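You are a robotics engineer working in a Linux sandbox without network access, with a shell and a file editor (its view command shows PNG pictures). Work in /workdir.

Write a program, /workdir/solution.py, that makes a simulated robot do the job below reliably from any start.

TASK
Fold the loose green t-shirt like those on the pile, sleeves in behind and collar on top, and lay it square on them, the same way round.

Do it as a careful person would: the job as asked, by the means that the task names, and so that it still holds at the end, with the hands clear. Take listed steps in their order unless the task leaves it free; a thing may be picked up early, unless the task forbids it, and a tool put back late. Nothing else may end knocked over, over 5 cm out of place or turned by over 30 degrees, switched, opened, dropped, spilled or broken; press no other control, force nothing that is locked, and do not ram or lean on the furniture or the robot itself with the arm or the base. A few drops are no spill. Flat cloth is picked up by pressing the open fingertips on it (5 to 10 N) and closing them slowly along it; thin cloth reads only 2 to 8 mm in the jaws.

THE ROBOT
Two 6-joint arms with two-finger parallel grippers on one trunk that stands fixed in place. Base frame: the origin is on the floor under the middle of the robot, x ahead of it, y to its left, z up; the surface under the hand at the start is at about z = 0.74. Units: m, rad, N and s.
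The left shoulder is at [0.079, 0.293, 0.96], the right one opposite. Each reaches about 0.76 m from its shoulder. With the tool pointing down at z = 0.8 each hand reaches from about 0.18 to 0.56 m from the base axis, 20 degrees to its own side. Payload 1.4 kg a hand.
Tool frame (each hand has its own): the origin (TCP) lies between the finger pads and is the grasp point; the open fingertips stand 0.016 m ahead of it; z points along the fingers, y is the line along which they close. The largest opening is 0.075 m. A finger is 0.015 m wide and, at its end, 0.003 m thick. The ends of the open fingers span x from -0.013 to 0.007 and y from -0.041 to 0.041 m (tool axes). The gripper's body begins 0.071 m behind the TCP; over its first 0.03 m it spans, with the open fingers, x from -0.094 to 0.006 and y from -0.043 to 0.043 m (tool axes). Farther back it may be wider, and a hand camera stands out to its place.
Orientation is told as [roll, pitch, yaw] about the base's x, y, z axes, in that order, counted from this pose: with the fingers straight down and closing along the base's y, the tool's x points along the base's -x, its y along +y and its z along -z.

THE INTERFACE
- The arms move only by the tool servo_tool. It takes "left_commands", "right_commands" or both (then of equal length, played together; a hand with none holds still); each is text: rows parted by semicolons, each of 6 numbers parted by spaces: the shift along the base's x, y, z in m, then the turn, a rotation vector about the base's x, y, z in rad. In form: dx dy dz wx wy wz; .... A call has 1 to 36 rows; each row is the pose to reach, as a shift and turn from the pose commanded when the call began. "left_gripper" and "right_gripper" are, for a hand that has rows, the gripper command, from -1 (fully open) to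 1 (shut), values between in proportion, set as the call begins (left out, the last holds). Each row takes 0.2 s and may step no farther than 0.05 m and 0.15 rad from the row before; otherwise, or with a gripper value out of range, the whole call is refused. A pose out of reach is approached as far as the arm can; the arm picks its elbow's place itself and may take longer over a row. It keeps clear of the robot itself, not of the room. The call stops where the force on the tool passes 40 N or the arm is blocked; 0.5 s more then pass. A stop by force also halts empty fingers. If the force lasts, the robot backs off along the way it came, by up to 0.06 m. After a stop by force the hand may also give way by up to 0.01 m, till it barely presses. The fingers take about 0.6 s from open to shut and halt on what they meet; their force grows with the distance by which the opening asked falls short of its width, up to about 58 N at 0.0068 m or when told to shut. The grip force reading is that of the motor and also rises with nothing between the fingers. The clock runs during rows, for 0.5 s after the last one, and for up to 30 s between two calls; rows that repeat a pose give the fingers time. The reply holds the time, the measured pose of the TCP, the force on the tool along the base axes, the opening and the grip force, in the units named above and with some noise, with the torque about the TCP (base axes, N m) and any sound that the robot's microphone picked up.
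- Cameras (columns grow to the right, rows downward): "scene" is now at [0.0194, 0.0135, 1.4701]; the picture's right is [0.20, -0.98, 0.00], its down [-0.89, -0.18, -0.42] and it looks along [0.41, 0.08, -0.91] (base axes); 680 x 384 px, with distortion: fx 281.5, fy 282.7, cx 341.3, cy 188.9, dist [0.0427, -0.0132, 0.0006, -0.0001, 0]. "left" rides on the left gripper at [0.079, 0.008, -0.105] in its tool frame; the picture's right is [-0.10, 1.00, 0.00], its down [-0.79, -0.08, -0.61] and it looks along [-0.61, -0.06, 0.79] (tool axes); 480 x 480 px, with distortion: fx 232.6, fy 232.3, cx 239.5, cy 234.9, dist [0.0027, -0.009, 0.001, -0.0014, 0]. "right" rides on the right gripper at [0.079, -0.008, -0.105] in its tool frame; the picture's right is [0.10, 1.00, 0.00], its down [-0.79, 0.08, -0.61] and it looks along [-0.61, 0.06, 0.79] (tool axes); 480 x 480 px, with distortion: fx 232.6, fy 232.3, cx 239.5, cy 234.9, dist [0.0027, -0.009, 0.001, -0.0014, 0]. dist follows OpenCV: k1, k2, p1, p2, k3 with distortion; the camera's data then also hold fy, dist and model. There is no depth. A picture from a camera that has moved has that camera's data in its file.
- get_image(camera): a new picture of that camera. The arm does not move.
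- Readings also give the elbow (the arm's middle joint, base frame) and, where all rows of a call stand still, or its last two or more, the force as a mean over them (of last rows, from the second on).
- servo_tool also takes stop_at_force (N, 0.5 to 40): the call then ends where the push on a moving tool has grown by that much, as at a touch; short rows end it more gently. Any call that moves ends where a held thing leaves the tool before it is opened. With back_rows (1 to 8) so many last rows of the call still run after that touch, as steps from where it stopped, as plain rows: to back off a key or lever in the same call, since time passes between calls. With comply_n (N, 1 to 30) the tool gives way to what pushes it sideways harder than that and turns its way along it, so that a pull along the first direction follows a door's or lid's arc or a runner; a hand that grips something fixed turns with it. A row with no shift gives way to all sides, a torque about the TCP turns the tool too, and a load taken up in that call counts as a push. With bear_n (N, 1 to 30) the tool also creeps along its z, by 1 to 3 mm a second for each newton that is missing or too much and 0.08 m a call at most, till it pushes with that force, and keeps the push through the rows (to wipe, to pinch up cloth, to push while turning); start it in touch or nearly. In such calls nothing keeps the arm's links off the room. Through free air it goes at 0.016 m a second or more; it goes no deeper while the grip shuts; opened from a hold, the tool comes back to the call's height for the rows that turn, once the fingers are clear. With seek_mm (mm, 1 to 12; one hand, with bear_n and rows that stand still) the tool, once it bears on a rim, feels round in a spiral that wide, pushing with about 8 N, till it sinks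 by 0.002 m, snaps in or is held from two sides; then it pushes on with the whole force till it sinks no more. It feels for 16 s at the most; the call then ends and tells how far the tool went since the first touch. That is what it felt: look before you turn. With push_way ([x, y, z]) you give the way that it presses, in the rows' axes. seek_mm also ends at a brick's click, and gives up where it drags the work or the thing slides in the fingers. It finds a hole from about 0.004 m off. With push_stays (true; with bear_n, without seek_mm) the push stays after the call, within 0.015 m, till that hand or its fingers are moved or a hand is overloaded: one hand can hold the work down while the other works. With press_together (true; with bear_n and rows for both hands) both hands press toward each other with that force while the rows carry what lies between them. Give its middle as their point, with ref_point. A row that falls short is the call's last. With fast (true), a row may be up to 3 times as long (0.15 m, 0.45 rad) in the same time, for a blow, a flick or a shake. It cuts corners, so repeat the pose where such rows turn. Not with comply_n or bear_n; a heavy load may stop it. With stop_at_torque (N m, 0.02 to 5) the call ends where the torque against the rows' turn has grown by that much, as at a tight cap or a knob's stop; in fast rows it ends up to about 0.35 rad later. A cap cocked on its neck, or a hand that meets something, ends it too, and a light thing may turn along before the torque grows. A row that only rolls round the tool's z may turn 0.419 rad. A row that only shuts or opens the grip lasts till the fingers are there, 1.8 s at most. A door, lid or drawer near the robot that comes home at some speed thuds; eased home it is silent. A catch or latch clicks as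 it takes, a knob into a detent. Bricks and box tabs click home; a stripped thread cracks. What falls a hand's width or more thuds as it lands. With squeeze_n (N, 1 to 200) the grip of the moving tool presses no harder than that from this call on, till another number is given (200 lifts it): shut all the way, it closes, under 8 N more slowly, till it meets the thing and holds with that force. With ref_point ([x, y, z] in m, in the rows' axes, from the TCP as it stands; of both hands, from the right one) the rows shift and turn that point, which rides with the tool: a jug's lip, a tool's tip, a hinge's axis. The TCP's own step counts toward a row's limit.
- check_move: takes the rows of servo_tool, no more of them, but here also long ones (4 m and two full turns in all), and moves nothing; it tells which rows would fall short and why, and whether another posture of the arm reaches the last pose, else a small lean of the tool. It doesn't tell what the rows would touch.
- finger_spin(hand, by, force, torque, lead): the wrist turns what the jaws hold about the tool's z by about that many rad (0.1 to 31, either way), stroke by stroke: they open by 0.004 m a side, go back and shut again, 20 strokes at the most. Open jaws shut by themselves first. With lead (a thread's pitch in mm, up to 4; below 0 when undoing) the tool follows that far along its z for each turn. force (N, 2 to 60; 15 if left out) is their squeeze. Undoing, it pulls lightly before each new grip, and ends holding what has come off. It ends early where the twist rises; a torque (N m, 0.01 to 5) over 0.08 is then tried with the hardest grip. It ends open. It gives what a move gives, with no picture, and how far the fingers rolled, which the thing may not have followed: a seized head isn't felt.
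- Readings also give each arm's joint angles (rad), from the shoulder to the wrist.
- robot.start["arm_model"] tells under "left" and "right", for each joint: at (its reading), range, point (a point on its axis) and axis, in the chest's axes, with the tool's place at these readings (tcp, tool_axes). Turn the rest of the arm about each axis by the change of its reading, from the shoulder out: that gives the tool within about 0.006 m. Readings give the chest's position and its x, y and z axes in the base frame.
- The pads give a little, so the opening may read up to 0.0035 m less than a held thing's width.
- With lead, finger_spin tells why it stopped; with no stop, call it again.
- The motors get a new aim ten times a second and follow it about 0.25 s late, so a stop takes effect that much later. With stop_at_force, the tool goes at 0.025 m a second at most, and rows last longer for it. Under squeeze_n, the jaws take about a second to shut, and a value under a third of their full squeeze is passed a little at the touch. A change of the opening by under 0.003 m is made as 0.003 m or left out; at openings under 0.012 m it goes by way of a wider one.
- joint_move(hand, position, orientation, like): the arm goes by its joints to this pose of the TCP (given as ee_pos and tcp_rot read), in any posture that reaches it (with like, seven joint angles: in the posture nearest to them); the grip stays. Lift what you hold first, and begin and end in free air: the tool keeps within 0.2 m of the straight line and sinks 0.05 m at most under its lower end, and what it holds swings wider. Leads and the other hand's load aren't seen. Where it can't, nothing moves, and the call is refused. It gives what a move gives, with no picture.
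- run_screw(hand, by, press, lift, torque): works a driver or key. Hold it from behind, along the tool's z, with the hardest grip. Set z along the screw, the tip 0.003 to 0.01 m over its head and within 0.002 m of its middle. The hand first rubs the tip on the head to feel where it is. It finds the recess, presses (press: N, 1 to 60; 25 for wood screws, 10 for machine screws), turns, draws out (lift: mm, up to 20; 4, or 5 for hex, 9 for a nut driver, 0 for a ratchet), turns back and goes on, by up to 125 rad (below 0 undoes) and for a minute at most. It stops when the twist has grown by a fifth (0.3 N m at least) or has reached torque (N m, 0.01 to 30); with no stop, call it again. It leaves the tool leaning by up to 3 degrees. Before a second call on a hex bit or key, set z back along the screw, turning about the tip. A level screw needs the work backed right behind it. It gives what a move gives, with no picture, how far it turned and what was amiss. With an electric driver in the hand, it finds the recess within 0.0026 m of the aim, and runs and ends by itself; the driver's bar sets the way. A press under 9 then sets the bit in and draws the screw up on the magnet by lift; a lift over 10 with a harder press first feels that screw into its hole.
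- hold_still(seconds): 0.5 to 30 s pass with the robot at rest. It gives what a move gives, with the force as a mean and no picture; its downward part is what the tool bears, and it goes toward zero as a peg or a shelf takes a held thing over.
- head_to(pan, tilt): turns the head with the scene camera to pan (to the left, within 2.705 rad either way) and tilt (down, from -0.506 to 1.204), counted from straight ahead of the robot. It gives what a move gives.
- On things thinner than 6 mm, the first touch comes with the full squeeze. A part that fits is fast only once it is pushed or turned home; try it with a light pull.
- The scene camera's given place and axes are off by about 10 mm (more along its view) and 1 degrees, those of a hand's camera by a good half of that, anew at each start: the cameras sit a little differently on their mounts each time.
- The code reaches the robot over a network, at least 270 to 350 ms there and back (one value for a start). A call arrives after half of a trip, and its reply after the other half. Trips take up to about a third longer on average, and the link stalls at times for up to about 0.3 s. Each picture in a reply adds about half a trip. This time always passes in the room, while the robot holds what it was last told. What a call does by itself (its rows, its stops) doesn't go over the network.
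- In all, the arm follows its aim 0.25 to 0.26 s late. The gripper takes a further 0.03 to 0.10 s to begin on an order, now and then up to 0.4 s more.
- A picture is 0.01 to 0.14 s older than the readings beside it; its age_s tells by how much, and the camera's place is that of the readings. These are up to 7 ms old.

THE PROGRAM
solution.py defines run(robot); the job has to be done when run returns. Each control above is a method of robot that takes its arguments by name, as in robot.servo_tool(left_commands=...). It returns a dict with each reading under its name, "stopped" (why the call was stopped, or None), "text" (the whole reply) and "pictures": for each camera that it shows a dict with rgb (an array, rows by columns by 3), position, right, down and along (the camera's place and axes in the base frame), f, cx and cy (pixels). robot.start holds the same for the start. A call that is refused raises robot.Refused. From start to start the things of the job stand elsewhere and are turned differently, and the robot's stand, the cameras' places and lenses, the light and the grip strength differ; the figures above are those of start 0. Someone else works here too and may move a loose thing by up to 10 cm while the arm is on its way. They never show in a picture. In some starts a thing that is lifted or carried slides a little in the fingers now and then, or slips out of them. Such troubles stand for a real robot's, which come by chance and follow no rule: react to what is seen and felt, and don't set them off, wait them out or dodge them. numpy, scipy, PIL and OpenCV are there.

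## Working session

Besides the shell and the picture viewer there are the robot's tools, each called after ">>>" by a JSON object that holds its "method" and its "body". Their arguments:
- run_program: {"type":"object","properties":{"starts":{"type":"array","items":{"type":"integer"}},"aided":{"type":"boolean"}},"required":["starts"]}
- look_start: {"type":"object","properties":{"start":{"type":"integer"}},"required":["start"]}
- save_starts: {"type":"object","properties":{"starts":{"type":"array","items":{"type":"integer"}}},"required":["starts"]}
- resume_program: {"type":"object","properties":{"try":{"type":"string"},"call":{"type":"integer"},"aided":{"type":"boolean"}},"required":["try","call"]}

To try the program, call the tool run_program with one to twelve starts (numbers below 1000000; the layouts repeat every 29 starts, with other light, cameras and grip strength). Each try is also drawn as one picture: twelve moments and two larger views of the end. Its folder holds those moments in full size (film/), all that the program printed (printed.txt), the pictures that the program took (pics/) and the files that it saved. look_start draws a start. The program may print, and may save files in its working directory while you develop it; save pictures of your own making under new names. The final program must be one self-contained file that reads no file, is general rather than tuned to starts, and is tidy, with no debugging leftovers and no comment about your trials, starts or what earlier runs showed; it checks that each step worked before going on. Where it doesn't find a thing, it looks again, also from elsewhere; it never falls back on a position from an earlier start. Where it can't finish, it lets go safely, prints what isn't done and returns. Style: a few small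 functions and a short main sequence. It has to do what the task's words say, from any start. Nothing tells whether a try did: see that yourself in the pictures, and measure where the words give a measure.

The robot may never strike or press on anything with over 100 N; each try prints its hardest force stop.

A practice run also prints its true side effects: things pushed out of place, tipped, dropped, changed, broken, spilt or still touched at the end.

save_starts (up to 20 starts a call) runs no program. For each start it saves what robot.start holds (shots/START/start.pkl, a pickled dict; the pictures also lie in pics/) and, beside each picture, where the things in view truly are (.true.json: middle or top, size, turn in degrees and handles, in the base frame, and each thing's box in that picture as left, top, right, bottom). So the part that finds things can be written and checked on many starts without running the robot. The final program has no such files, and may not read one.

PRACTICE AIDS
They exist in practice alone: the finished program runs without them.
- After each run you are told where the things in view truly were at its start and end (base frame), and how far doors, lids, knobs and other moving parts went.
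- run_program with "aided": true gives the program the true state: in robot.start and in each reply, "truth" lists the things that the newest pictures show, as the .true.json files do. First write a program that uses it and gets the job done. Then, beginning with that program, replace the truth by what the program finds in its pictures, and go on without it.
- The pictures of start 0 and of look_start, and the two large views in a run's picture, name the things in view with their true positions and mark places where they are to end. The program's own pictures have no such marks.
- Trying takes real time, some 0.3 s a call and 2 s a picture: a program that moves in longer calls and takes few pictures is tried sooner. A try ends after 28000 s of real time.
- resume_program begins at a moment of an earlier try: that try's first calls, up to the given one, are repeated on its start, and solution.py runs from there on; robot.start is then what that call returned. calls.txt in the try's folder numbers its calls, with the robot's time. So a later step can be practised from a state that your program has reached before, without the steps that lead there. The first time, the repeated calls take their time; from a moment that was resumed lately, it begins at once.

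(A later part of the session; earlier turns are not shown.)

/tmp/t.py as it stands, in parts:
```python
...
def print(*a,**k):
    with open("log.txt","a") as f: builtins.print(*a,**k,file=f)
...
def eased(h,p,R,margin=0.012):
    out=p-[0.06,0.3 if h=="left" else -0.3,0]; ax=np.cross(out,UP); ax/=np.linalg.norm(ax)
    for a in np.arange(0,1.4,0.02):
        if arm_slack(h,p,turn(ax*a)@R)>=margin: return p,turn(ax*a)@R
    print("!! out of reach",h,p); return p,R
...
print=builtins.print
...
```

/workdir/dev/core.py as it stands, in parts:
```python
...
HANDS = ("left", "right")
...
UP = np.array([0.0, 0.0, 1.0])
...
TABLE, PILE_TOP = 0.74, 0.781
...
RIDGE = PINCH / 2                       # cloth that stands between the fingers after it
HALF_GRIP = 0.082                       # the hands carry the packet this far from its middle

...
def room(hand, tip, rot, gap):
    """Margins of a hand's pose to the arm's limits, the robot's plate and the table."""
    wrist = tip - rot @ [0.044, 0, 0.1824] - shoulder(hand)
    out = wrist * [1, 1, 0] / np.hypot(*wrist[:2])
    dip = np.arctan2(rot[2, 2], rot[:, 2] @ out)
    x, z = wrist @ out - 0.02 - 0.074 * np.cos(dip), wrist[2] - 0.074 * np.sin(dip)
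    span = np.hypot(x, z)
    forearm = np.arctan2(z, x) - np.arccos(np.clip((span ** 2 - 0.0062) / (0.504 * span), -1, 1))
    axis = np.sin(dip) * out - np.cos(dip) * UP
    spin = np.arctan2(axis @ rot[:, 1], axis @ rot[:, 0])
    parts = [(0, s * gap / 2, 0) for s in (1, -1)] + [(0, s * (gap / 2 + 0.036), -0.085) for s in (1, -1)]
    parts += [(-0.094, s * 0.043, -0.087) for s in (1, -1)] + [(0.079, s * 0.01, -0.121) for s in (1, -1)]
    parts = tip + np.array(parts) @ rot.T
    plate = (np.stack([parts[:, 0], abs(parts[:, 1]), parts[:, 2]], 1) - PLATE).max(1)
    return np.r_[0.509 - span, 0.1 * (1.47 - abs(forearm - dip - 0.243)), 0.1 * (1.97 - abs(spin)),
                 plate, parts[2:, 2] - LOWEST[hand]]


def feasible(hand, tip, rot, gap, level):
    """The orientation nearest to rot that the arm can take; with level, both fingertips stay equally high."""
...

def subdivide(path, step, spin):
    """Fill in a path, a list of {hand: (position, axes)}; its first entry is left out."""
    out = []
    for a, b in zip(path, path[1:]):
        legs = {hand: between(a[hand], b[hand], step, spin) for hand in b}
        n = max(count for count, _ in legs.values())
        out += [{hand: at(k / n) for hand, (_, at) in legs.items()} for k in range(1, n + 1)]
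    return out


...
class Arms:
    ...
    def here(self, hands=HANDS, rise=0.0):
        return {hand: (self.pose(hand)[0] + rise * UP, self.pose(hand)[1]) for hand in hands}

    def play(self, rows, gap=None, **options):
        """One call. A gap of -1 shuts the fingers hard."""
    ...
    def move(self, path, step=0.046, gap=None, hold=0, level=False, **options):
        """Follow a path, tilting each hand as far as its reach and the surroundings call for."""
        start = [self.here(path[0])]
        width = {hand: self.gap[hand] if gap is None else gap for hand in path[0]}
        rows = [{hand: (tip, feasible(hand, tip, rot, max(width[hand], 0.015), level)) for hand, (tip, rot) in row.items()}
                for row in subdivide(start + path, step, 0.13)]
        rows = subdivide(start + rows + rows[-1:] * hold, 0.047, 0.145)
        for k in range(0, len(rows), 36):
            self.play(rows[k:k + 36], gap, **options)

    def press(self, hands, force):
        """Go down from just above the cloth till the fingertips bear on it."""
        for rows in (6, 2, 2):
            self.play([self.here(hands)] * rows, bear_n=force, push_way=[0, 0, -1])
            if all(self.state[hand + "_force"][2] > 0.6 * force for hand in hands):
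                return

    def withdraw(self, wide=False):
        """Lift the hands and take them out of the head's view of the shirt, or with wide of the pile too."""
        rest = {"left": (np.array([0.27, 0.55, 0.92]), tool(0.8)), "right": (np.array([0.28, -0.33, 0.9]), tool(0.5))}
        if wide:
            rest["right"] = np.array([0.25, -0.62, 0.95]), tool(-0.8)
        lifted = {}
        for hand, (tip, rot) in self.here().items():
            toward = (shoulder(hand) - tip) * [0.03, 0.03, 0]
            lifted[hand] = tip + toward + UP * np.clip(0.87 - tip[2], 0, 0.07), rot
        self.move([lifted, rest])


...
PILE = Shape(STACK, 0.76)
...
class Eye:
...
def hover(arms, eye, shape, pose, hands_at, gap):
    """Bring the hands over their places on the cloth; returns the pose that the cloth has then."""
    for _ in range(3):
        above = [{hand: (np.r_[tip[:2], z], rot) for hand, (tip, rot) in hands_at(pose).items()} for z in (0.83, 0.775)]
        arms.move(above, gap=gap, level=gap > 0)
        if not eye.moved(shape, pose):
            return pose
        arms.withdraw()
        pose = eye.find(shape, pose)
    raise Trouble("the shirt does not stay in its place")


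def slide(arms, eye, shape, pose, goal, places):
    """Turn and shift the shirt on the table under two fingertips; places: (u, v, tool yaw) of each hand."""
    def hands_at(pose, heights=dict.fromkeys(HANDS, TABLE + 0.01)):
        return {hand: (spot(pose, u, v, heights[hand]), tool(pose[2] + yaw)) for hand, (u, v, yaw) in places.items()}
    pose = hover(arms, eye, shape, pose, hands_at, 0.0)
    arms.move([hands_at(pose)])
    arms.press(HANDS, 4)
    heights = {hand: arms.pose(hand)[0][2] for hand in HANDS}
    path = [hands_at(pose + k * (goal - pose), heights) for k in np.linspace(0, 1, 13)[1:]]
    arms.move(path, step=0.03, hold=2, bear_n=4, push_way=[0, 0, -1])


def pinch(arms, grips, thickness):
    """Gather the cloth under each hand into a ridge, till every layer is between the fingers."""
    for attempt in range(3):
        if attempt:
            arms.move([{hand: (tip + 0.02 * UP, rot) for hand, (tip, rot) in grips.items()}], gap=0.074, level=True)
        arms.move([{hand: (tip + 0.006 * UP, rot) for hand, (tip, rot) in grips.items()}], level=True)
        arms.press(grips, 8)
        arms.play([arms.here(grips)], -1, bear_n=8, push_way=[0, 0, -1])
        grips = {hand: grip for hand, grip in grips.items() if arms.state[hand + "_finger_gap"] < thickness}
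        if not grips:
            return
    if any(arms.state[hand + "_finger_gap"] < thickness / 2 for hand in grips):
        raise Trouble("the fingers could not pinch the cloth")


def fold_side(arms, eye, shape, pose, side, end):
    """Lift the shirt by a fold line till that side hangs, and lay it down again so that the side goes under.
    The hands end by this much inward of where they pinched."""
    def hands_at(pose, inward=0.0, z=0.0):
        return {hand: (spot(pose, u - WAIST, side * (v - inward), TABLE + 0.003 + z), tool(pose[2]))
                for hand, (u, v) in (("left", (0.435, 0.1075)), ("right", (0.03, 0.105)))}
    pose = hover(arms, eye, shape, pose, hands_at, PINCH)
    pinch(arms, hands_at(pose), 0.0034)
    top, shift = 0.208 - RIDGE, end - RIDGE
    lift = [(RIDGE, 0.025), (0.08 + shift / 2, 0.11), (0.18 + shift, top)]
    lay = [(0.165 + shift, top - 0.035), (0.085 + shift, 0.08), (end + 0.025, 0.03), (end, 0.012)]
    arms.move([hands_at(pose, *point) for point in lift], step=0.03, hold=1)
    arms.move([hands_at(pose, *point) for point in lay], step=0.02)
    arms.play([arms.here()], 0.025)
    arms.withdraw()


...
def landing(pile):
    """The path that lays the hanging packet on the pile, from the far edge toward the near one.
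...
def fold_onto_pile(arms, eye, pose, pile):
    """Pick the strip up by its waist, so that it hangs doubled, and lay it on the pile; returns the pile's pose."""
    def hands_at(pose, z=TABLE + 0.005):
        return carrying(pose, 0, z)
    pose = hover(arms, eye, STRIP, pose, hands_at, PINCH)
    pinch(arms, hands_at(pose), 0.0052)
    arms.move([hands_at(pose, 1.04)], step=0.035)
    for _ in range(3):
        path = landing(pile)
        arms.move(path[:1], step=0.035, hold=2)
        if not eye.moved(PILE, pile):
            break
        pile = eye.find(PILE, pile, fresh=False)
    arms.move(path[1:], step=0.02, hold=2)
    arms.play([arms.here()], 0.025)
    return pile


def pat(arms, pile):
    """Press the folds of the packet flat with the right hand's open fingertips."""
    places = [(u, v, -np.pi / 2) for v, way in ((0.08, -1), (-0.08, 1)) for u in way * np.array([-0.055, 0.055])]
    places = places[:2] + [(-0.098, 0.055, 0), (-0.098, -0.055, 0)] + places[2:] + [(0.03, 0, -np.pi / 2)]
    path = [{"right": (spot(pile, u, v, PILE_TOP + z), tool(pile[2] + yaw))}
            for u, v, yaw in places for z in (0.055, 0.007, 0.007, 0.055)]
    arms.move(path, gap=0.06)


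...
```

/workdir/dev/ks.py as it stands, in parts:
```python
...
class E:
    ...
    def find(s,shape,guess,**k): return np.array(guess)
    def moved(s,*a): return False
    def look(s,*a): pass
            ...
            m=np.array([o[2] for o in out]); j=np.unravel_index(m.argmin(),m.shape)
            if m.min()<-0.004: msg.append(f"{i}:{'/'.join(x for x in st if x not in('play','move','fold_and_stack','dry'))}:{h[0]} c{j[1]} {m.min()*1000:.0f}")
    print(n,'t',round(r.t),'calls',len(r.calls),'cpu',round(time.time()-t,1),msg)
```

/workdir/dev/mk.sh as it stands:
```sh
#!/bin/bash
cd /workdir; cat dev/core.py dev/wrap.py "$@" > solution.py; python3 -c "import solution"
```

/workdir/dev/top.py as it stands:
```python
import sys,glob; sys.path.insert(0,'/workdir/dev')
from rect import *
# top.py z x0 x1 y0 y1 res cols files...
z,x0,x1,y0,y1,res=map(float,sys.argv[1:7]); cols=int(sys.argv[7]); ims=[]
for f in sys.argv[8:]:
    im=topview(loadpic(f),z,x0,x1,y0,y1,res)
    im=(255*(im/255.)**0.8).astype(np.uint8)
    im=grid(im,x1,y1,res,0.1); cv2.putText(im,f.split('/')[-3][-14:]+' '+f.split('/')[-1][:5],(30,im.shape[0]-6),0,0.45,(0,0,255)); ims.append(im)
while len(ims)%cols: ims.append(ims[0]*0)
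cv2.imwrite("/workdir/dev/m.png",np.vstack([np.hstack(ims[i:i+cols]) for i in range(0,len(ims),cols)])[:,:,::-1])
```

```bash
cd /workdir; python3 dev/top.py 0.745 0.1 0.85 -0.6 0.55 0.0022 3 runs/017_start0/pics/{012,018,031,043,051,068}_scene.png runs/017_start2/pics/{013,019}_scene.png runs/017_start19/pics/019_scene.png 2>&1 | tail -1; cat dev/e7.py; head -40 runs/010_start3/printed.txt | cut -c1-260
```

```text
FileNotFoundError: [Errno 2] No such file or directory: 'runs/017_start19/pics/019_scene.json'
def side_fold(b,hem,u,v,sg,drag,V):
    a=np.arctan2(u[1],u[0]); W=0.1075; ridge=V["gap"]/2
    base={"left":hem+0.435*u+sg*W*v,"right":hem+0.03*u+sg*W*v}
    R={h:rot(a,lean_for(h,p,a,margin=0.006) if h=="right" else 0) for h,p in base.items()}
    pinch(b,{h:(p,R[h]) for h,p in base.items()},**V)
    def path(pts): return {h:[eased(h,p0-sg*v*(a-drag)+UP*z,R[h],0.006) for a,z in pts] for h,p0 in base.items()}
    H=0.208-ridge
    r=b.move(path([(ridge+drag,0.025),(0.08+drag/2,0.11),(0.18,H)]),step=0.03,hold=1,tag="lift")
    b.pic("right","scene")
    if r["stopped"]: raise Abort
    b.move(path([(0.165,H-0.035),(0.085,0.08),(ridge+0.02,0.03),(ridge-0.005,0.012)]),step=0.02,tag="lay")
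    b.still(base,1,grip=jaw(0.025),tag="open")
    return hem+sg*v*drag
def park(b):
    a=np.radians(85)
    b.move({"left":[(b.pose("left")[0]+0.07*UP,None),([0.3,0.56,0.88],rot(a))],"right":[(b.pose("right")[0]+0.07*UP,None),([0.3,-0.3,0.88],rot(a))]},step=0.048,tag="park")
    b.pic("scene")
VAR={0:dict(gap=0.03,force=9),1:dict(gap=0.045,force=6),2:dict(gap=0.045,force=9),3:dict(gap=0.06,force=6),4:dict(gap=0.06,force=9),5:dict(gap=0.045,force=8,steps=(0.03,0.015))}
def run(robot):
    b=Bot(robot); V=VAR[which(robot)]; print(V)
    hem,u,v=frame(robot.start["truth"])
    robot.head_to(pan=0.1,tilt=1.05)
    slide(b,hem,u,np.array([0.47,0.14,TABLE+0.003]),np.radians(86))
    park(b)
    try:
        hem,u,v=frame(b.truth)
        hem=side_fold(b,hem,u,v,1,0.06,V)
        park(b)
        hem,u,v=hem,u,v
        side_fold(b,hem,u,v,-1,0,V)
        park(b)
    except Abort: print("ABORT")
{'gap': 0.06, 'force': 6}
[above] t=4.3  | l [0.535 0.385 0.752] e [2 0 3] [0 0 0] F [0.2, 0.6, 0.9] gap 0.0028 | r [ 0.23  -0.002  0.75 ] e [0 2 1] [0 0 0] F [0.9, -1.1, 0.3] gap 0.0025
[bear] t=6.8  | l [0.534 0.386 0.742] e [ -2   0 -10] [0 0 0] F [0.6, 0.2, 6.8] gap 0.0018 | r [ 0.23  -0.002  0.744] e [ 0  0 -6] [0 0 0] F [0.5, -0.4, 6.3] gap 0.0014
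[slide] t=12.8  | l [0.26  0.265 0.74 ] e [ 7  0 -2] [ 0 -2  0] F [1.1, 1.5, 4.5] gap 0.0019 | r [ 0.605 -0.081  0.744] e [ 0 -1  0] [ 0  0 -1] F [3.0, 2.9, 5.2] gap 0.002
[up] t=14.2  | l [0.245 0.265 0.803] e [-8  0  0] [0 1 0] F [0.3, -0.6, -1.2] gap 0.002 | r [ 0.605 -0.08   0.799] e [ 0  0 -4] [0 0 0] F [5.8, 2.6, -0.7] gap 0.002
[park] t=17.1  | l [0.302 0.557 0.88 ] e [ 2 -3  0] [0 0 0] F [-1.0, -3.4, -0.4] gap 0.002 | r [ 0.298 -0.298  0.883] e [-2  2  3] [0 0 0] F [1.7, 0.7, 0.0] gap 0.002
   truth {'centre': [0.477, 0.141, 0.742], 'top_z': 0.747, 'own_corners': [[0.267, -0.093, 0.742], [0.63, -0.124, 0.743], [0.763, 0.214, 0.742], [0.223, 0.307, 0.743]], 'lies_open': 1.0, 'neck': [0.51, 0.357, 0.742]}
[above] t=20.2  | l [0.396 0.337 0.752] e [-3  0  3] [0 0 0] F [0.7, 0.2, 1.2] gap 0.0611 | r [ 0.345 -0.063  0.747] e [ 0  2 -2] [0 0 1] F [-1.8, -1.1, 0.9] gap 0.0605
[bear] t=22.2  | l [0.396 0.337 0.741] e [  0   0 -11] [0 0 0] F [-2.7, 0.4, 10.6] gap 0.0611 | r [ 0.345 -0.063  0.743] e [ 0  0 -4] [0 0 0] F [-0.2, -0.9, 6.6] gap 0.0605
[shut] t=28.1  | l [0.393 0.335 0.741] e [-2 -1 -1] [-1  0  0] F [-1.0, -0.4, 8.1] gap 0.0041 | r [ 0.345 -0.065  0.743] e [-1 -2  0] [-1  0  0] F [-0.7, 0.5, 7.9] gap 0.0046
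[lift] t=31.0  | l [0.52  0.322 0.918] e [ 3  1 -3] [ 0 -1  0] F [-4.0, 0.3, -0.5] gap 0.0041 | r [ 0.468 -0.079  0.919] e [ 3  1 -2] [1 0 0] F [-4.4, -2.3, -1.2] gap 0.0046
   truth {'centre': [0.539, 0.132, 0.818], 'top_z': 0.938, 'own_corners': [[0.445, -0.111, 0.875], [0.596, -0.143, 0.744], [0.755, 0.22, 0.742], [0.497, 0.273, 0.776]], 'lies_open': 0.49, 'neck': [0.558, 0.353, 0.825]}
[lay] t=35.7  | l [0.367 0.341 0.755] e [3 0 0] [0 0 1] F [1.5, -0.8, 0.0] gap 0.0041 | r [ 0.311 -0.057  0.755] e [0 3 0] [0 0 1] F [0.4, 0.5, 0.2] gap 0.0046
[open] t=36.9  | l [0.367 0.342 0.755] e [0 1 0] [0 0 0] F [-0.2, -0.3, 0.2] gap 0.0262 | r [ 0.31  -0.059  0.754] e [-1 -2 -1] [0 0 0] F [-1.0, -0.4, -0.1] gap 0.0265
[park] t=39.4  | l [0.298 0.562 0.88 ] e [-2  2  0] [1 0 0] F [-1.9, -1.6, -0.1] gap 0.0262 | r [ 0.299 -0.302  0.879] e [-1 -2 -1] [-1  0 -1] F [2.8, 0.7, 0.5] gap 0.0265
   truth {'centre': [0.46, 0.141, 0.744], 'top_z': 0.766, 'own_corners': [[0.331, -0.098, 0.742], [0.562, -0.139, 0.753], [0.727, 0.224, 0.742], [0.481, 0.263, 0.741]], 'lies_open': 0.82, 'neck': [0.473, 0.364, 0.742]}
[above] t=43.1  | l [0.553 0.316 0.751] e [0 0 2] [0 0 0] F [2.4, 1.2, 0.4] gap 0.0611 | r [ 0.5   -0.082  0.753] e [1 3 4] [0 0 1] F [-2.1, -1.6, 1.4] gap 0.0605
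[bear] t=45.2  | l [0.552 0.315 0.742] e [ -1  -1 -10] [0 0 0] F [-3.4, -0.3, 7.5] gap 0.0611 | r [ 0.499 -0.082  0.742] e [ -1  -1 -10] [0 0 0] F [0.9, 1.9, 8.3] gap 0.0605
[shut] t=51.0  | l [0.548 0.313 0.741] e [-4 -2 -1] [-1  1  0] F [1.0, 0.7, 7.3] gap 0.0037 | r [ 0.5   -0.084  0.742] e [ 0 -2  0] [0 0 0] F [3.6, 3.0, 8.1] gap 0.0044
[lift] t=54.2  | l [0.379 0.34  0.918] e [ 5  0 -3] [ 0 -1  0] F [2.3, -0.4, -0.1] gap 0.0036 | r [ 0.322 -0.058  0.915] e [ 0  3 -6] [1 0 0] F [2.4, 3.0, 0.2] gap 0.0044
   truth {'centre': [0.357, 0.158, 0.823], 'top_z': 0.936, 'own_corners': [[0.333, -0.096, 0.742], [0.328, -0.1, 0.869], [0.412, 0.263, 0.754], [0.484, 0.262, 0.742]], 'lies_open': 0.21, 'neck': [0.383, 0.372, 0.858]}
[lay] t=58.8  | l [0.526 0.322 0.755] e [-2  2  0] [0 0 0] F [-5.0, -1.4, 0.6] gap 0.0037 | r [ 0.475 -0.081  0.756] e [1 1 1] [0 0 0] F [-4.2, -2.6, 1.2] gap 0.0044
[open] t=60.0  | l [0.526 0.322 0.754] e [ 1  1 -1] [0 0 0] F [1.9, 0.2, -0.9] gap 0.0266 | r [ 0.475 -0.082  0.756] e [-1  0  0] [0 0 0] F [-3.5, -2.1, -0.1] gap 0.0264
[park] t=62.6  | l [0.302 0.562 0.877] e [ 2  2 -3] [1 0 0] F [-1.4, -1.2, -1.3] gap 0.0266 | r [ 0.302 -0.301  0.88 ] e [ 2 -1  0] [0 0 0] F [2.5, 0.9, -0.2] gap 0.0264
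   truth {'centre': [0.427, 0.147, 0.747], 'top_z': 0.764, 'own_corners': [[0.331, -0.097, 0.742], [0.448, -0.122, 0.742], [0.409, 0.261, 0.745], [0.486, 0.262, 0.741]], 'lies_open': 0.54, 'neck': [0.478, 0.362, 0.742]}
```

View /workdir/dev/m.png

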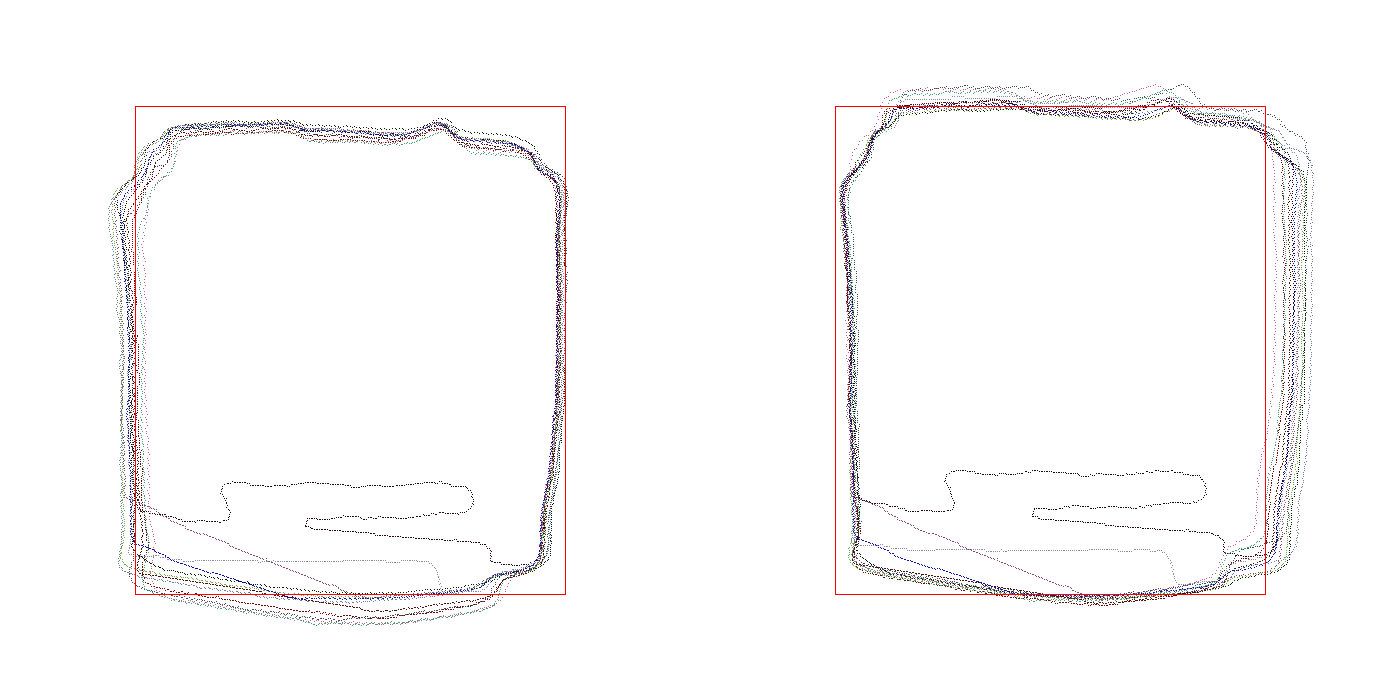

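```bash
cd /workdir; ls runs/017_start19/pics | grep scene.png | tr '\n' ' '; python3 dev/top.py 0.745 0.1 0.85 -0.6 0.55 0.0024 3 runs/017_start0/pics/{012,018,031,043,051,068}_scene.png runs/017_start2/pics/{013,019}_scene.png runs/017_start19/pics/$(ls runs/017_start19/pics | grep scene.png | sed -n 8p) 2>&1 | tail -1; for s in 0 1 2 4 5; do head -7 runs/010_start$s/printed.txt | grep -E "bear|slide|truth" | cut -c1-260; done
```

```text
000_scene.png 003_scene.png 005_scene.png 007_scene.png 009_scene.png 010_scene.png 012_scene.png 018_scene.png 020_scene.png 022_scene.png 024_scene.png 026_scene.png [bear] t=6.2  | l [0.534 0.269 0.741] e [  0   0 -11] [0 0 0] F [3.0, -0.4, 5.3] gap 0.0019 | r [ 0.234 -0.122  0.744] e [-1 -1 -7] [0 0 0] F [-0.3, -0.5, 0.0] gap 0.0019
[bear] t=7.5  | l [0.534 0.269 0.741] e [0 0 0] [0 0 0] F [2.9, -0.4, 4.9] gap 0.0019 | r [ 0.234 -0.122  0.743] e [ 1  0 -1] [0 0 0] F [-0.6, -0.7, 1.8] gap 0.0019
[bear] t=8.8  | l [0.534 0.27  0.741] e [0 1 0] [0 0 0] F [2.9, 0.0, 5.7] gap 0.0019 | r [ 0.234 -0.122  0.742] e [-1  0 -1] [0 0 0] F [-0.7, -2.6, 8.2] gap 0.0019
[slide] t=14.2  | l [0.265 0.264 0.74 ] e [12 -1 -1] [-1 -2  0] F [2.8, 2.2, 8.2] gap 0.0019 | r [ 0.605 -0.083  0.735] e [ 0 -3 -6] [0 0 0] F [-3.9, -1.5, 4.5] gap 0.0019
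[bear] t=6.4  | l [0.632 0.372 0.743] e [ 0  0 -7] [0 0 0] F [-4.8, -0.4, 4.5] gap 0.0022 | r [ 0.339 -0.025  0.743] e [-1 -1 -8] [0 0 0] F [-1.7, -2.0, 6.6] gap 0.0015
[slide] t=12.2  | l [0.261 0.265 0.742] e [ 8 -1 -1] [ 0 -2  0] F [1.8, 2.5, 4.8] gap 0.0019 | r [ 0.606 -0.082  0.74 ] e [ 1 -2 -3] [0 0 0] F [-4.0, -0.3, 4.6] gap 0.0015
   truth {'centre': [0.477, 0.149, 0.742], 'top_z': 0.747, 'own_corners': [[0.274, -0.092, 0.742], [0.638, -0.119, 0.743], [0.762, 0.243, 0.742], [0.216, 0.302, 0.742]], 'lies_open': 1.0, 'neck': [0.499, 0.369, 0.742]}
[bear] t=6.4  | l [0.532 0.415 0.742] e [ -2   0 -11] [0 0 0] F [1.0, -0.5, 3.9] gap 0.0022 | r [ 0.283 -0.009  0.743] e [-1  0 -7] [0 0 0] F [-1.0, -1.0, 6.8] gap 0.0022
[slide] t=10.9  | l [0.26  0.266 0.739] e [ 7  0 -3] [ 0 -2  0] F [2.6, 1.4, 3.8] gap 0.0022 | r [ 0.604 -0.084  0.748] e [-1 -4  5] [-1  0  0] F [-4.7, -1.9, 5.8] gap 0.0022
   truth {'centre': [0.473, 0.138, 0.742], 'top_z': 0.747, 'own_corners': [[0.255, -0.088, 0.742], [0.617, -0.133, 0.743], [0.763, 0.206, 0.742], [0.225, 0.307, 0.742]], 'lies_open': 1.0, 'neck': [0.512, 0.354, 0.742]}
[bear] t=7.0  | l [0.6   0.212 0.741] e [  1   0 -12] [0 0 0] F [-4.3, 0.8, 3.1] gap 0.0021 | r [ 0.291 -0.174  0.743] e [-1  0 -7] [0 0 0] F [0.0, -0.6, 1.9] gap 0.0013
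[bear] t=8.3  | l [0.6   0.211 0.741] e [ 0  0 -1] [0 0 0] F [0.8, 0.9, 5.5] gap 0.0021 | r [ 0.29  -0.174  0.742] e [ 0  0 -1] [0 0 0] F [0.0, -1.0, 5.3] gap 0.0013
[slide] t=13.9  | l [0.265 0.263 0.738] e [12 -3 -3] [-1 -3  0] F [2.2, 1.9, 5.4] gap 0.0017 | r [ 0.607 -0.085  0.744] e [ 2 -5  2] [-1 -1 -1] F [1.3, 2.3, 5.0] gap 0.0013
[bear] t=6.9  | l [0.688 0.381 0.744] e [ 4  1 -5] [ 0 -1  0] F [-1.0, 0.0, 5.4] gap 0.0028 | r [0.308 0.064 0.744] e [ 0  1 -8] [0 0 0] F [1.3, -0.7, 4.8] gap 0.0012
[slide] t=12.6  | l [0.257 0.264 0.743] e [ 4 -1 -1] [-1 -2  0] F [2.2, 0.1, 6.4] gap 0.002 | r [ 0.605 -0.085  0.748] e [ 0 -5  4] [-1  0 -1] F [1.7, 0.5, 7.6] gap 0.0012
   truth {'centre': [0.464, 0.136, 0.742], 'top_z': 0.747, 'own_corners': [[0.25, -0.094, 0.742], [0.611, -0.14, 0.743], [0.753, 0.213, 0.742], [0.212, 0.304, 0.742]], 'lies_open': 1.0, 'neck': [0.498, 0.354, 0.742]}
```

View /workdir/dev/m.png

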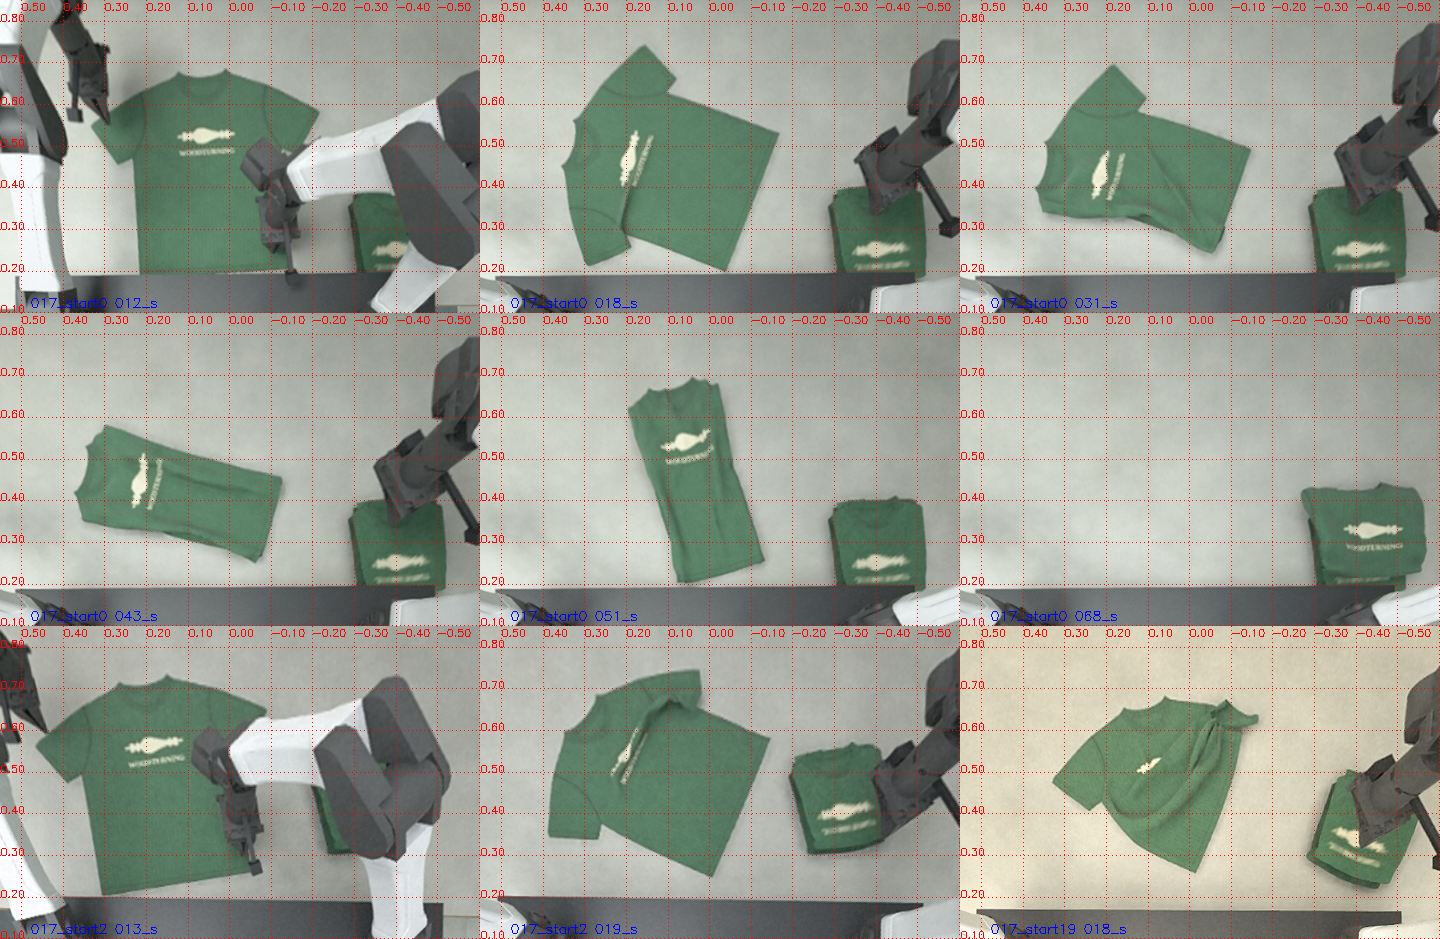

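```bash
cd /workdir; python3 - <<'E'
s=open('dev/core.py').read()
s=s.replace('''    return np.r_[0.509 - span, 0.1 * (1.47''','''    return np.r_[0.1 * (0.495 - span), 0.509 - span, 0.1 * (1.47''')
s=s.replace('''def subdivide(path, step, spin):''','''def eased(rows):
    """Every fourth row, but closer together at both ends, for a soft start and stop."""
    picks, k, stride = [], 0, 0
    while k < len(rows):
        stride = min(stride + 1, 4, int(np.sqrt(2 * (len(rows) - k) + 0.25) - 0.5))
        k += stride
        picks.append(rows[k - 1])
    return picks


def subdivide(path, step, spin):''')
old=s[s.index('        start = [self.here(path[0])]'):s.index('        for k in range(0, len(rows), 36):')]
new='''        def possible(rows):
            return [{hand: (tip, feasible(hand, tip, rot, max(self.gap[hand] if gap is None else gap, 0.015), level))
                     for hand, (tip, rot) in row.items()} for row in rows]
        start = [self.here(path[0])]
        rows = possible(eased(subdivide(start + possible(path), step / 4, 0.033)))
        rows = subdivide(start + rows + rows[-1:] * hold, 0.047, 0.145)
'''
s=s.replace(old,new)
old=s[s.index('    def press(self'):s.index('    def withdraw(self')]
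new='''    def press(self, places):
        """Set the fingertips down on the cloth and let them bear on it."""
        self.move([places], step=0.02, level=True)
        for _ in range(3):
            self.play([self.here(places)] * 3, **BEAR)
            if all(self.state[hand + "_force"][2] > 0.6 * BEAR["bear_n"] for hand in places):
                return

'''
s=s.replace(old,new)
s=s.replace('''HALF_GRIP = 0.082 ''','''BEAR = dict(bear_n=8, push_way=[0, 0, -1])
HALF_GRIP = 0.082 ''')
s=s.replace('''heights=dict.fromkeys(HANDS, TABLE + 0.01)):''','''heights=dict.fromkeys(HANDS, TABLE)):''')
s=s.replace('''    arms.move([hands_at(pose)])
    arms.press(HANDS, 4)
''','''    arms.press(hands_at(pose))
''')
s=s.replace('''arms.move(path, step=0.03, hold=2, bear_n=4, push_way=[0, 0, -1])''','''arms.move(path, step=0.022, level=True, **BEAR)''')
s=s.replace('''        arms.move([{hand: (tip + 0.006 * UP, rot) for hand, (tip, rot) in grips.items()}], level=True)
        arms.press(grips, 8)
        arms.play([arms.here(grips)], -1, bear_n=8, push_way=[0, 0, -1])''','''        arms.press(grips)
        arms.play([arms.here(grips)], -1, **BEAR)''')
s=s.replace("(tip + 0.02 * UP, rot) for hand, (tip, rot) in grips","(tip + 0.035 * UP, rot) for hand, (tip, rot) in grips")
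s=s.replace("side * (v - inward), TABLE + 0.003 + z)","side * (v - inward), TABLE + z)")
s=s.replace("top, shift = 0.208 - RIDGE","top, shift = 0.211 - RIDGE")
s=s.replace("lift = [(RIDGE, 0.025), (0.08 + shift / 2, 0.11)","lift = [(RIDGE, 0.032), (0.08 + shift / 2, 0.115)")
s=s.replace("(0.085 + shift, 0.08), (end + 0.025, 0.03), (end, 0.012)]","(0.085 + shift, 0.083), (end + 0.025, 0.033), (end, 0.015)]")
s=s.replace("def hands_at(pose, z=TABLE + 0.005):","def hands_at(pose, z=TABLE + 0.002):")
s=s.replace('''    for _ in range(3):
        path = landing(pile)
        arms.move(path[:1], step=0.035, hold=2)
        if not eye.moved(PILE, pile):
            break
        pile = eye.find(PILE, pile, fresh=False)
''','''    path = landing(pile)
    arms.move(path[:1], step=0.035, hold=2)
    eye.look()
''')
s=s.replace("    places = places[:2] + [(-0.098, 0.055, 0), (-0.098, -0.055, 0)] + places[2:] + [(0.03, 0, -np.pi / 2)]\n","    places += [(0.03, 0, -np.pi / 2)]\n")
s=s.replace('''gap=gap, level=gap > 0)''','''gap=gap, level=True)''')
open('dev/core.py','w').write(s)
E
python3 - <<'E'
import sys; sys.path.insert(0,'/workdir/dev')
from core import *
for n in (1,2,3,5,9,14,30): print(n,eased(list(range(1,n+1))))
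E
sed -i 's/if m.min()<-0.004/m[:,0]=0; j=np.unravel_index(m.argmin(),m.shape)\n            if m.min()<-0.004/' dev/ks.py; python3 dev/ks.py; dev/mk.sh
```

```text
1 [1]
2 [1, 2]
3 [1, 2, 3]
5 [1, 3, 4, 5]
9 [1, 3, 6, 8, 9]
14 [1, 3, 6, 9, 11, 13, 14]
30 [1, 3, 6, 10, 14, 18, 22, 25, 27, 29, 30]
0 t 118 calls 38 cpu 1.3 ['34:fold_onto_pile:l c7 -5']
1 t 119 calls 39 cpu 1.2 []
2 t 118 calls 39 cpu 0.6 []
3 t 119 calls 39 cpu 0.8 []
4 t 117 calls 38 cpu 0.7 []
5 t 120 calls 39 cpu 0.7 []
6 t 117 calls 38 cpu 0.7 ['35:withdraw:l c11 -6']
7 t 118 calls 39 cpu 0.6 []
8 t 118 calls 38 cpu 0.7 []
9 t 118 calls 39 cpu 0.6 []
10 t 118 calls 39 cpu 0.6 []
11 t 117 calls 38 cpu 0.6 ['34:fold_onto_pile:l c7 -5']
12 t 120 calls 39 cpu 0.6 []
13 t 117 calls 38 cpu 0.6 ['34:fold_onto_pile:l c7 -5']
14 t 124 calls 39 cpu 1.1 ['33:fold_onto_pile:l c17 -18']
15 t 122 calls 39 cpu 0.7 []
16 t 118 calls 38 cpu 0.7 []
17 t 119 calls 39 cpu 0.6 []
18 t 118 calls 39 cpu 0.7 ['34:fold_onto_pile:l c7 -4']
19 t 120 calls 38 cpu 0.7 []
20 t 120 calls 39 cpu 0.7 []
21 t 118 calls 39 cpu 0.6 ['34:fold_onto_pile:l c7 -5']
22 t 120 calls 38 cpu 0.7 []
23 t 118 calls 38 cpu 0.7 []
24 t 118 calls 39 cpu 0.6 []
25 t 117 calls 38 cpu 0.6 []
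26 t 117 calls 38 cpu 0.6 ['34:fold_onto_pile:l c7 -5']
27 t 118 calls 38 cpu 0.6 []
28 t 117 calls 38 cpu 0.7 []
```

>>> {"method": "run_program", "body": {"starts": [2,7,0,19,5,12], "aided": true}}

```text
start 2: the program ran to its end; ended at 114 s after 49 calls; force stops 0; side effects: none; picture: runs/018_start2/film.png
truly, at the start (base frame, m): green t-shirt middle [0.479, 0.176, 0.742], its own corners (two of the hem, then the upper outer ends) [[0.191, 0.311, 0.742], [0.255, -0.049, 0.743], [0.652, -0.072, 0.743], [0.556, 0.469, 0.743]], the middle of its top edge [0.7, 0.216, 0.742], 100% lying open; folded green t-shirt middle [0.428, -0.303, 0.771], turned -77.0 degrees; folded green t-shirt middle [0.421, -0.299, 0.75], turned -79.0 degrees
truly, at the end (base frame, m): green t-shirt middle [0.446, 0.151, 0.747], its own corners (two of the hem, then the upper outer ends) [[0.333, -0.085, 0.742], [0.454, -0.108, 0.742], [0.47, 0.261, 0.754], [0.48, 0.271, 0.741]], the middle of its top edge [0.507, 0.359, 0.742], 57% lying open; folded green t-shirt middle [0.428, -0.303, 0.771], turned -77.0 degrees; folded green t-shirt middle [0.421, -0.299, 0.75], turned -79.0 degrees
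The shirt is not folded on the pile: the shirt does not stay in its place.

start 7: the program ran to its end; ended at 149 s after 60 calls; force stops 0; side effects: none; picture: runs/018_start7/film.png
truly, at the start (base frame, m): green t-shirt middle [0.555, 0.085, 0.742], its own corners (two of the hem, then the upper outer ends) [[0.284, 0.251, 0.742], [0.307, -0.113, 0.743], [0.699, -0.181, 0.743], [0.664, 0.367, 0.743]], the middle of its top edge [0.779, 0.099, 0.742], 100% lying open; folded green t-shirt middle [0.423, -0.335, 0.771], turned -77.0 degrees; folded green t-shirt middle [0.416, -0.331, 0.75], turned -80.0 degrees
truly, at the end (base frame, m): green t-shirt middle [0.431, -0.343, 0.795], its own corners (two of the hem, then the upper outer ends) [[0.496, -0.22, 0.788], [0.531, -0.423, 0.752], [0.487, -0.339, 0.795], [0.478, -0.306, 0.799]], the middle of its top edge [0.55, -0.332, 0.777], 31% lying open; folded green t-shirt middle [0.423, -0.336, 0.771], turned -77.0 degrees; folded green t-shirt middle [0.416, -0.331, 0.75], turned -80.0 degrees

start 0: the program ran to its end; ended at 157 s after 73 calls; force stops 0; side effects: work shirt is still touched; picture: runs/018_start0/film.png
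truly, at the start (base frame, m): green t-shirt middle [0.451, 0.04, 0.742], its own corners (two of the hem, then the upper outer ends) [[0.183, 0.209, 0.742], [0.201, -0.155, 0.743], [0.591, -0.227, 0.743], [0.564, 0.321, 0.743]], the middle of its top edge [0.675, 0.052, 0.742], 100% lying open; folded green t-shirt middle [0.274, -0.411, 0.771], turned -86.0 degrees; folded green t-shirt middle [0.268, -0.406, 0.75], turned -88.0 degrees
truly, at the end (base frame, m): green t-shirt middle [0.479, 0.027, 0.749], its own corners (two of the hem, then the upper outer ends) [[0.236, 0.026, 0.742], [0.298, -0.085, 0.742], [0.601, 0.104, 0.744], [0.562, 0.037, 0.741]], the middle of its top edge [0.657, 0.098, 0.742], 47% lying open; folded green t-shirt middle [0.268, -0.406, 0.75], turned -88.0 degrees; folded green t-shirt middle [0.274, -0.411, 0.771], turned -86.0 degrees
The shirt is not folded on the pile: the fingers could not pinch the cloth.

start 19: the program ran to its end; ended at 123 s after 55 calls; force stops 1, the hardest at 40 N; side effects: work shirt is still touched; picture: runs/018_start19/film.png
truly, at the start (base frame, m): green t-shirt middle [0.456, 0.066, 0.742], its own corners (two of the hem, then the upper outer ends) [[0.189, 0.238, 0.742], [0.204, -0.127, 0.743], [0.594, -0.203, 0.743], [0.571, 0.346, 0.743]], the middle of its top edge [0.68, 0.075, 0.742], 100% lying open; folded green t-shirt middle [0.378, -0.414, 0.771], turned -111.0 degrees; folded green t-shirt middle [0.374, -0.406, 0.75], turned -114.0 degrees
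truly, at the end (base frame, m): green t-shirt middle [0.476, 0.036, 0.748], its own corners (two of the hem, then the upper outer ends) [[0.197, -0.003, 0.742], [0.286, -0.113, 0.742], [0.606, 0.12, 0.762], [0.568, 0.042, 0.741]], the middle of its top edge [0.658, 0.135, 0.753], 54% lying open; folded green t-shirt middle [0.374, -0.406, 0.75], turned -114.0 degrees; folded green t-shirt middle [0.378, -0.414, 0.771], turned -111.0 degrees
The shirt is not folded on the pile: a move was stopped (stopped in row 5 (left hand): the force on the tool passed its limit at 40 N (the readings are from after the stop); the commanded pose is now the measured one).

start 5: the program ran to its end; ended at 59 s after 30 calls; force stops 0; side effects: work shirt is still touched; picture: runs/018_start5/film.png
truly, at the start (base frame, m): green t-shirt middle [0.555, 0.172, 0.742], its own corners (two of the hem, then the upper outer ends) [[0.329, 0.395, 0.742], [0.269, 0.036, 0.743], [0.634, -0.119, 0.743], [0.726, 0.422, 0.743]], the middle of its top edge [0.776, 0.135, 0.742], 100% lying open; folded green t-shirt middle [0.416, -0.337, 0.771], turned -77.0 degrees; folded green t-shirt middle [0.409, -0.333, 0.75], turned -80.0 degrees
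truly, at the end (base frame, m): green t-shirt middle [0.458, 0.148, 0.744], its own corners (two of the hem, then the upper outer ends) [[0.245, -0.073, 0.742], [0.595, -0.111, 0.752], [0.735, 0.243, 0.742], [0.247, 0.323, 0.743]], the middle of its top edge [0.467, 0.353, 0.742], 94% lying open; folded green t-shirt middle [0.409, -0.333, 0.75], turned -80.0 degrees; folded green t-shirt middle [0.416, -0.337, 0.771], turned -77.0 degrees
The shirt is not folded on the pile: the fingers could not pinch the cloth.

start 12: the program ran to its end; ended at 150 s after 60 calls; force stops 0; side effects: none; picture: runs/018_start12/film.png
truly, at the start (base frame, m): green t-shirt middle [0.519, 0.158, 0.742], its own corners (two of the hem, then the upper outer ends) [[0.236, 0.302, 0.742], [0.288, -0.059, 0.743], [0.684, -0.095, 0.743], [0.605, 0.448, 0.743]], the middle of its top edge [0.741, 0.19, 0.742], 100% lying open; folded green t-shirt middle [0.464, -0.288, 0.771], turned -107.0 degrees; folded green t-shirt middle [0.46, -0.281, 0.75], turned -109.0 degrees
truly, at the end (base frame, m): green t-shirt middle [0.458, -0.293, 0.793], its own corners (two of the hem, then the upper outer ends) [[0.601, -0.245, 0.798], [0.555, -0.392, 0.785], [0.513, -0.305, 0.802], [0.508, -0.264, 0.793]], the middle of its top edge [0.561, -0.335, 0.786], 31% lying open; folded green t-shirt middle [0.464, -0.288, 0.771], turned -107.0 degrees
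```

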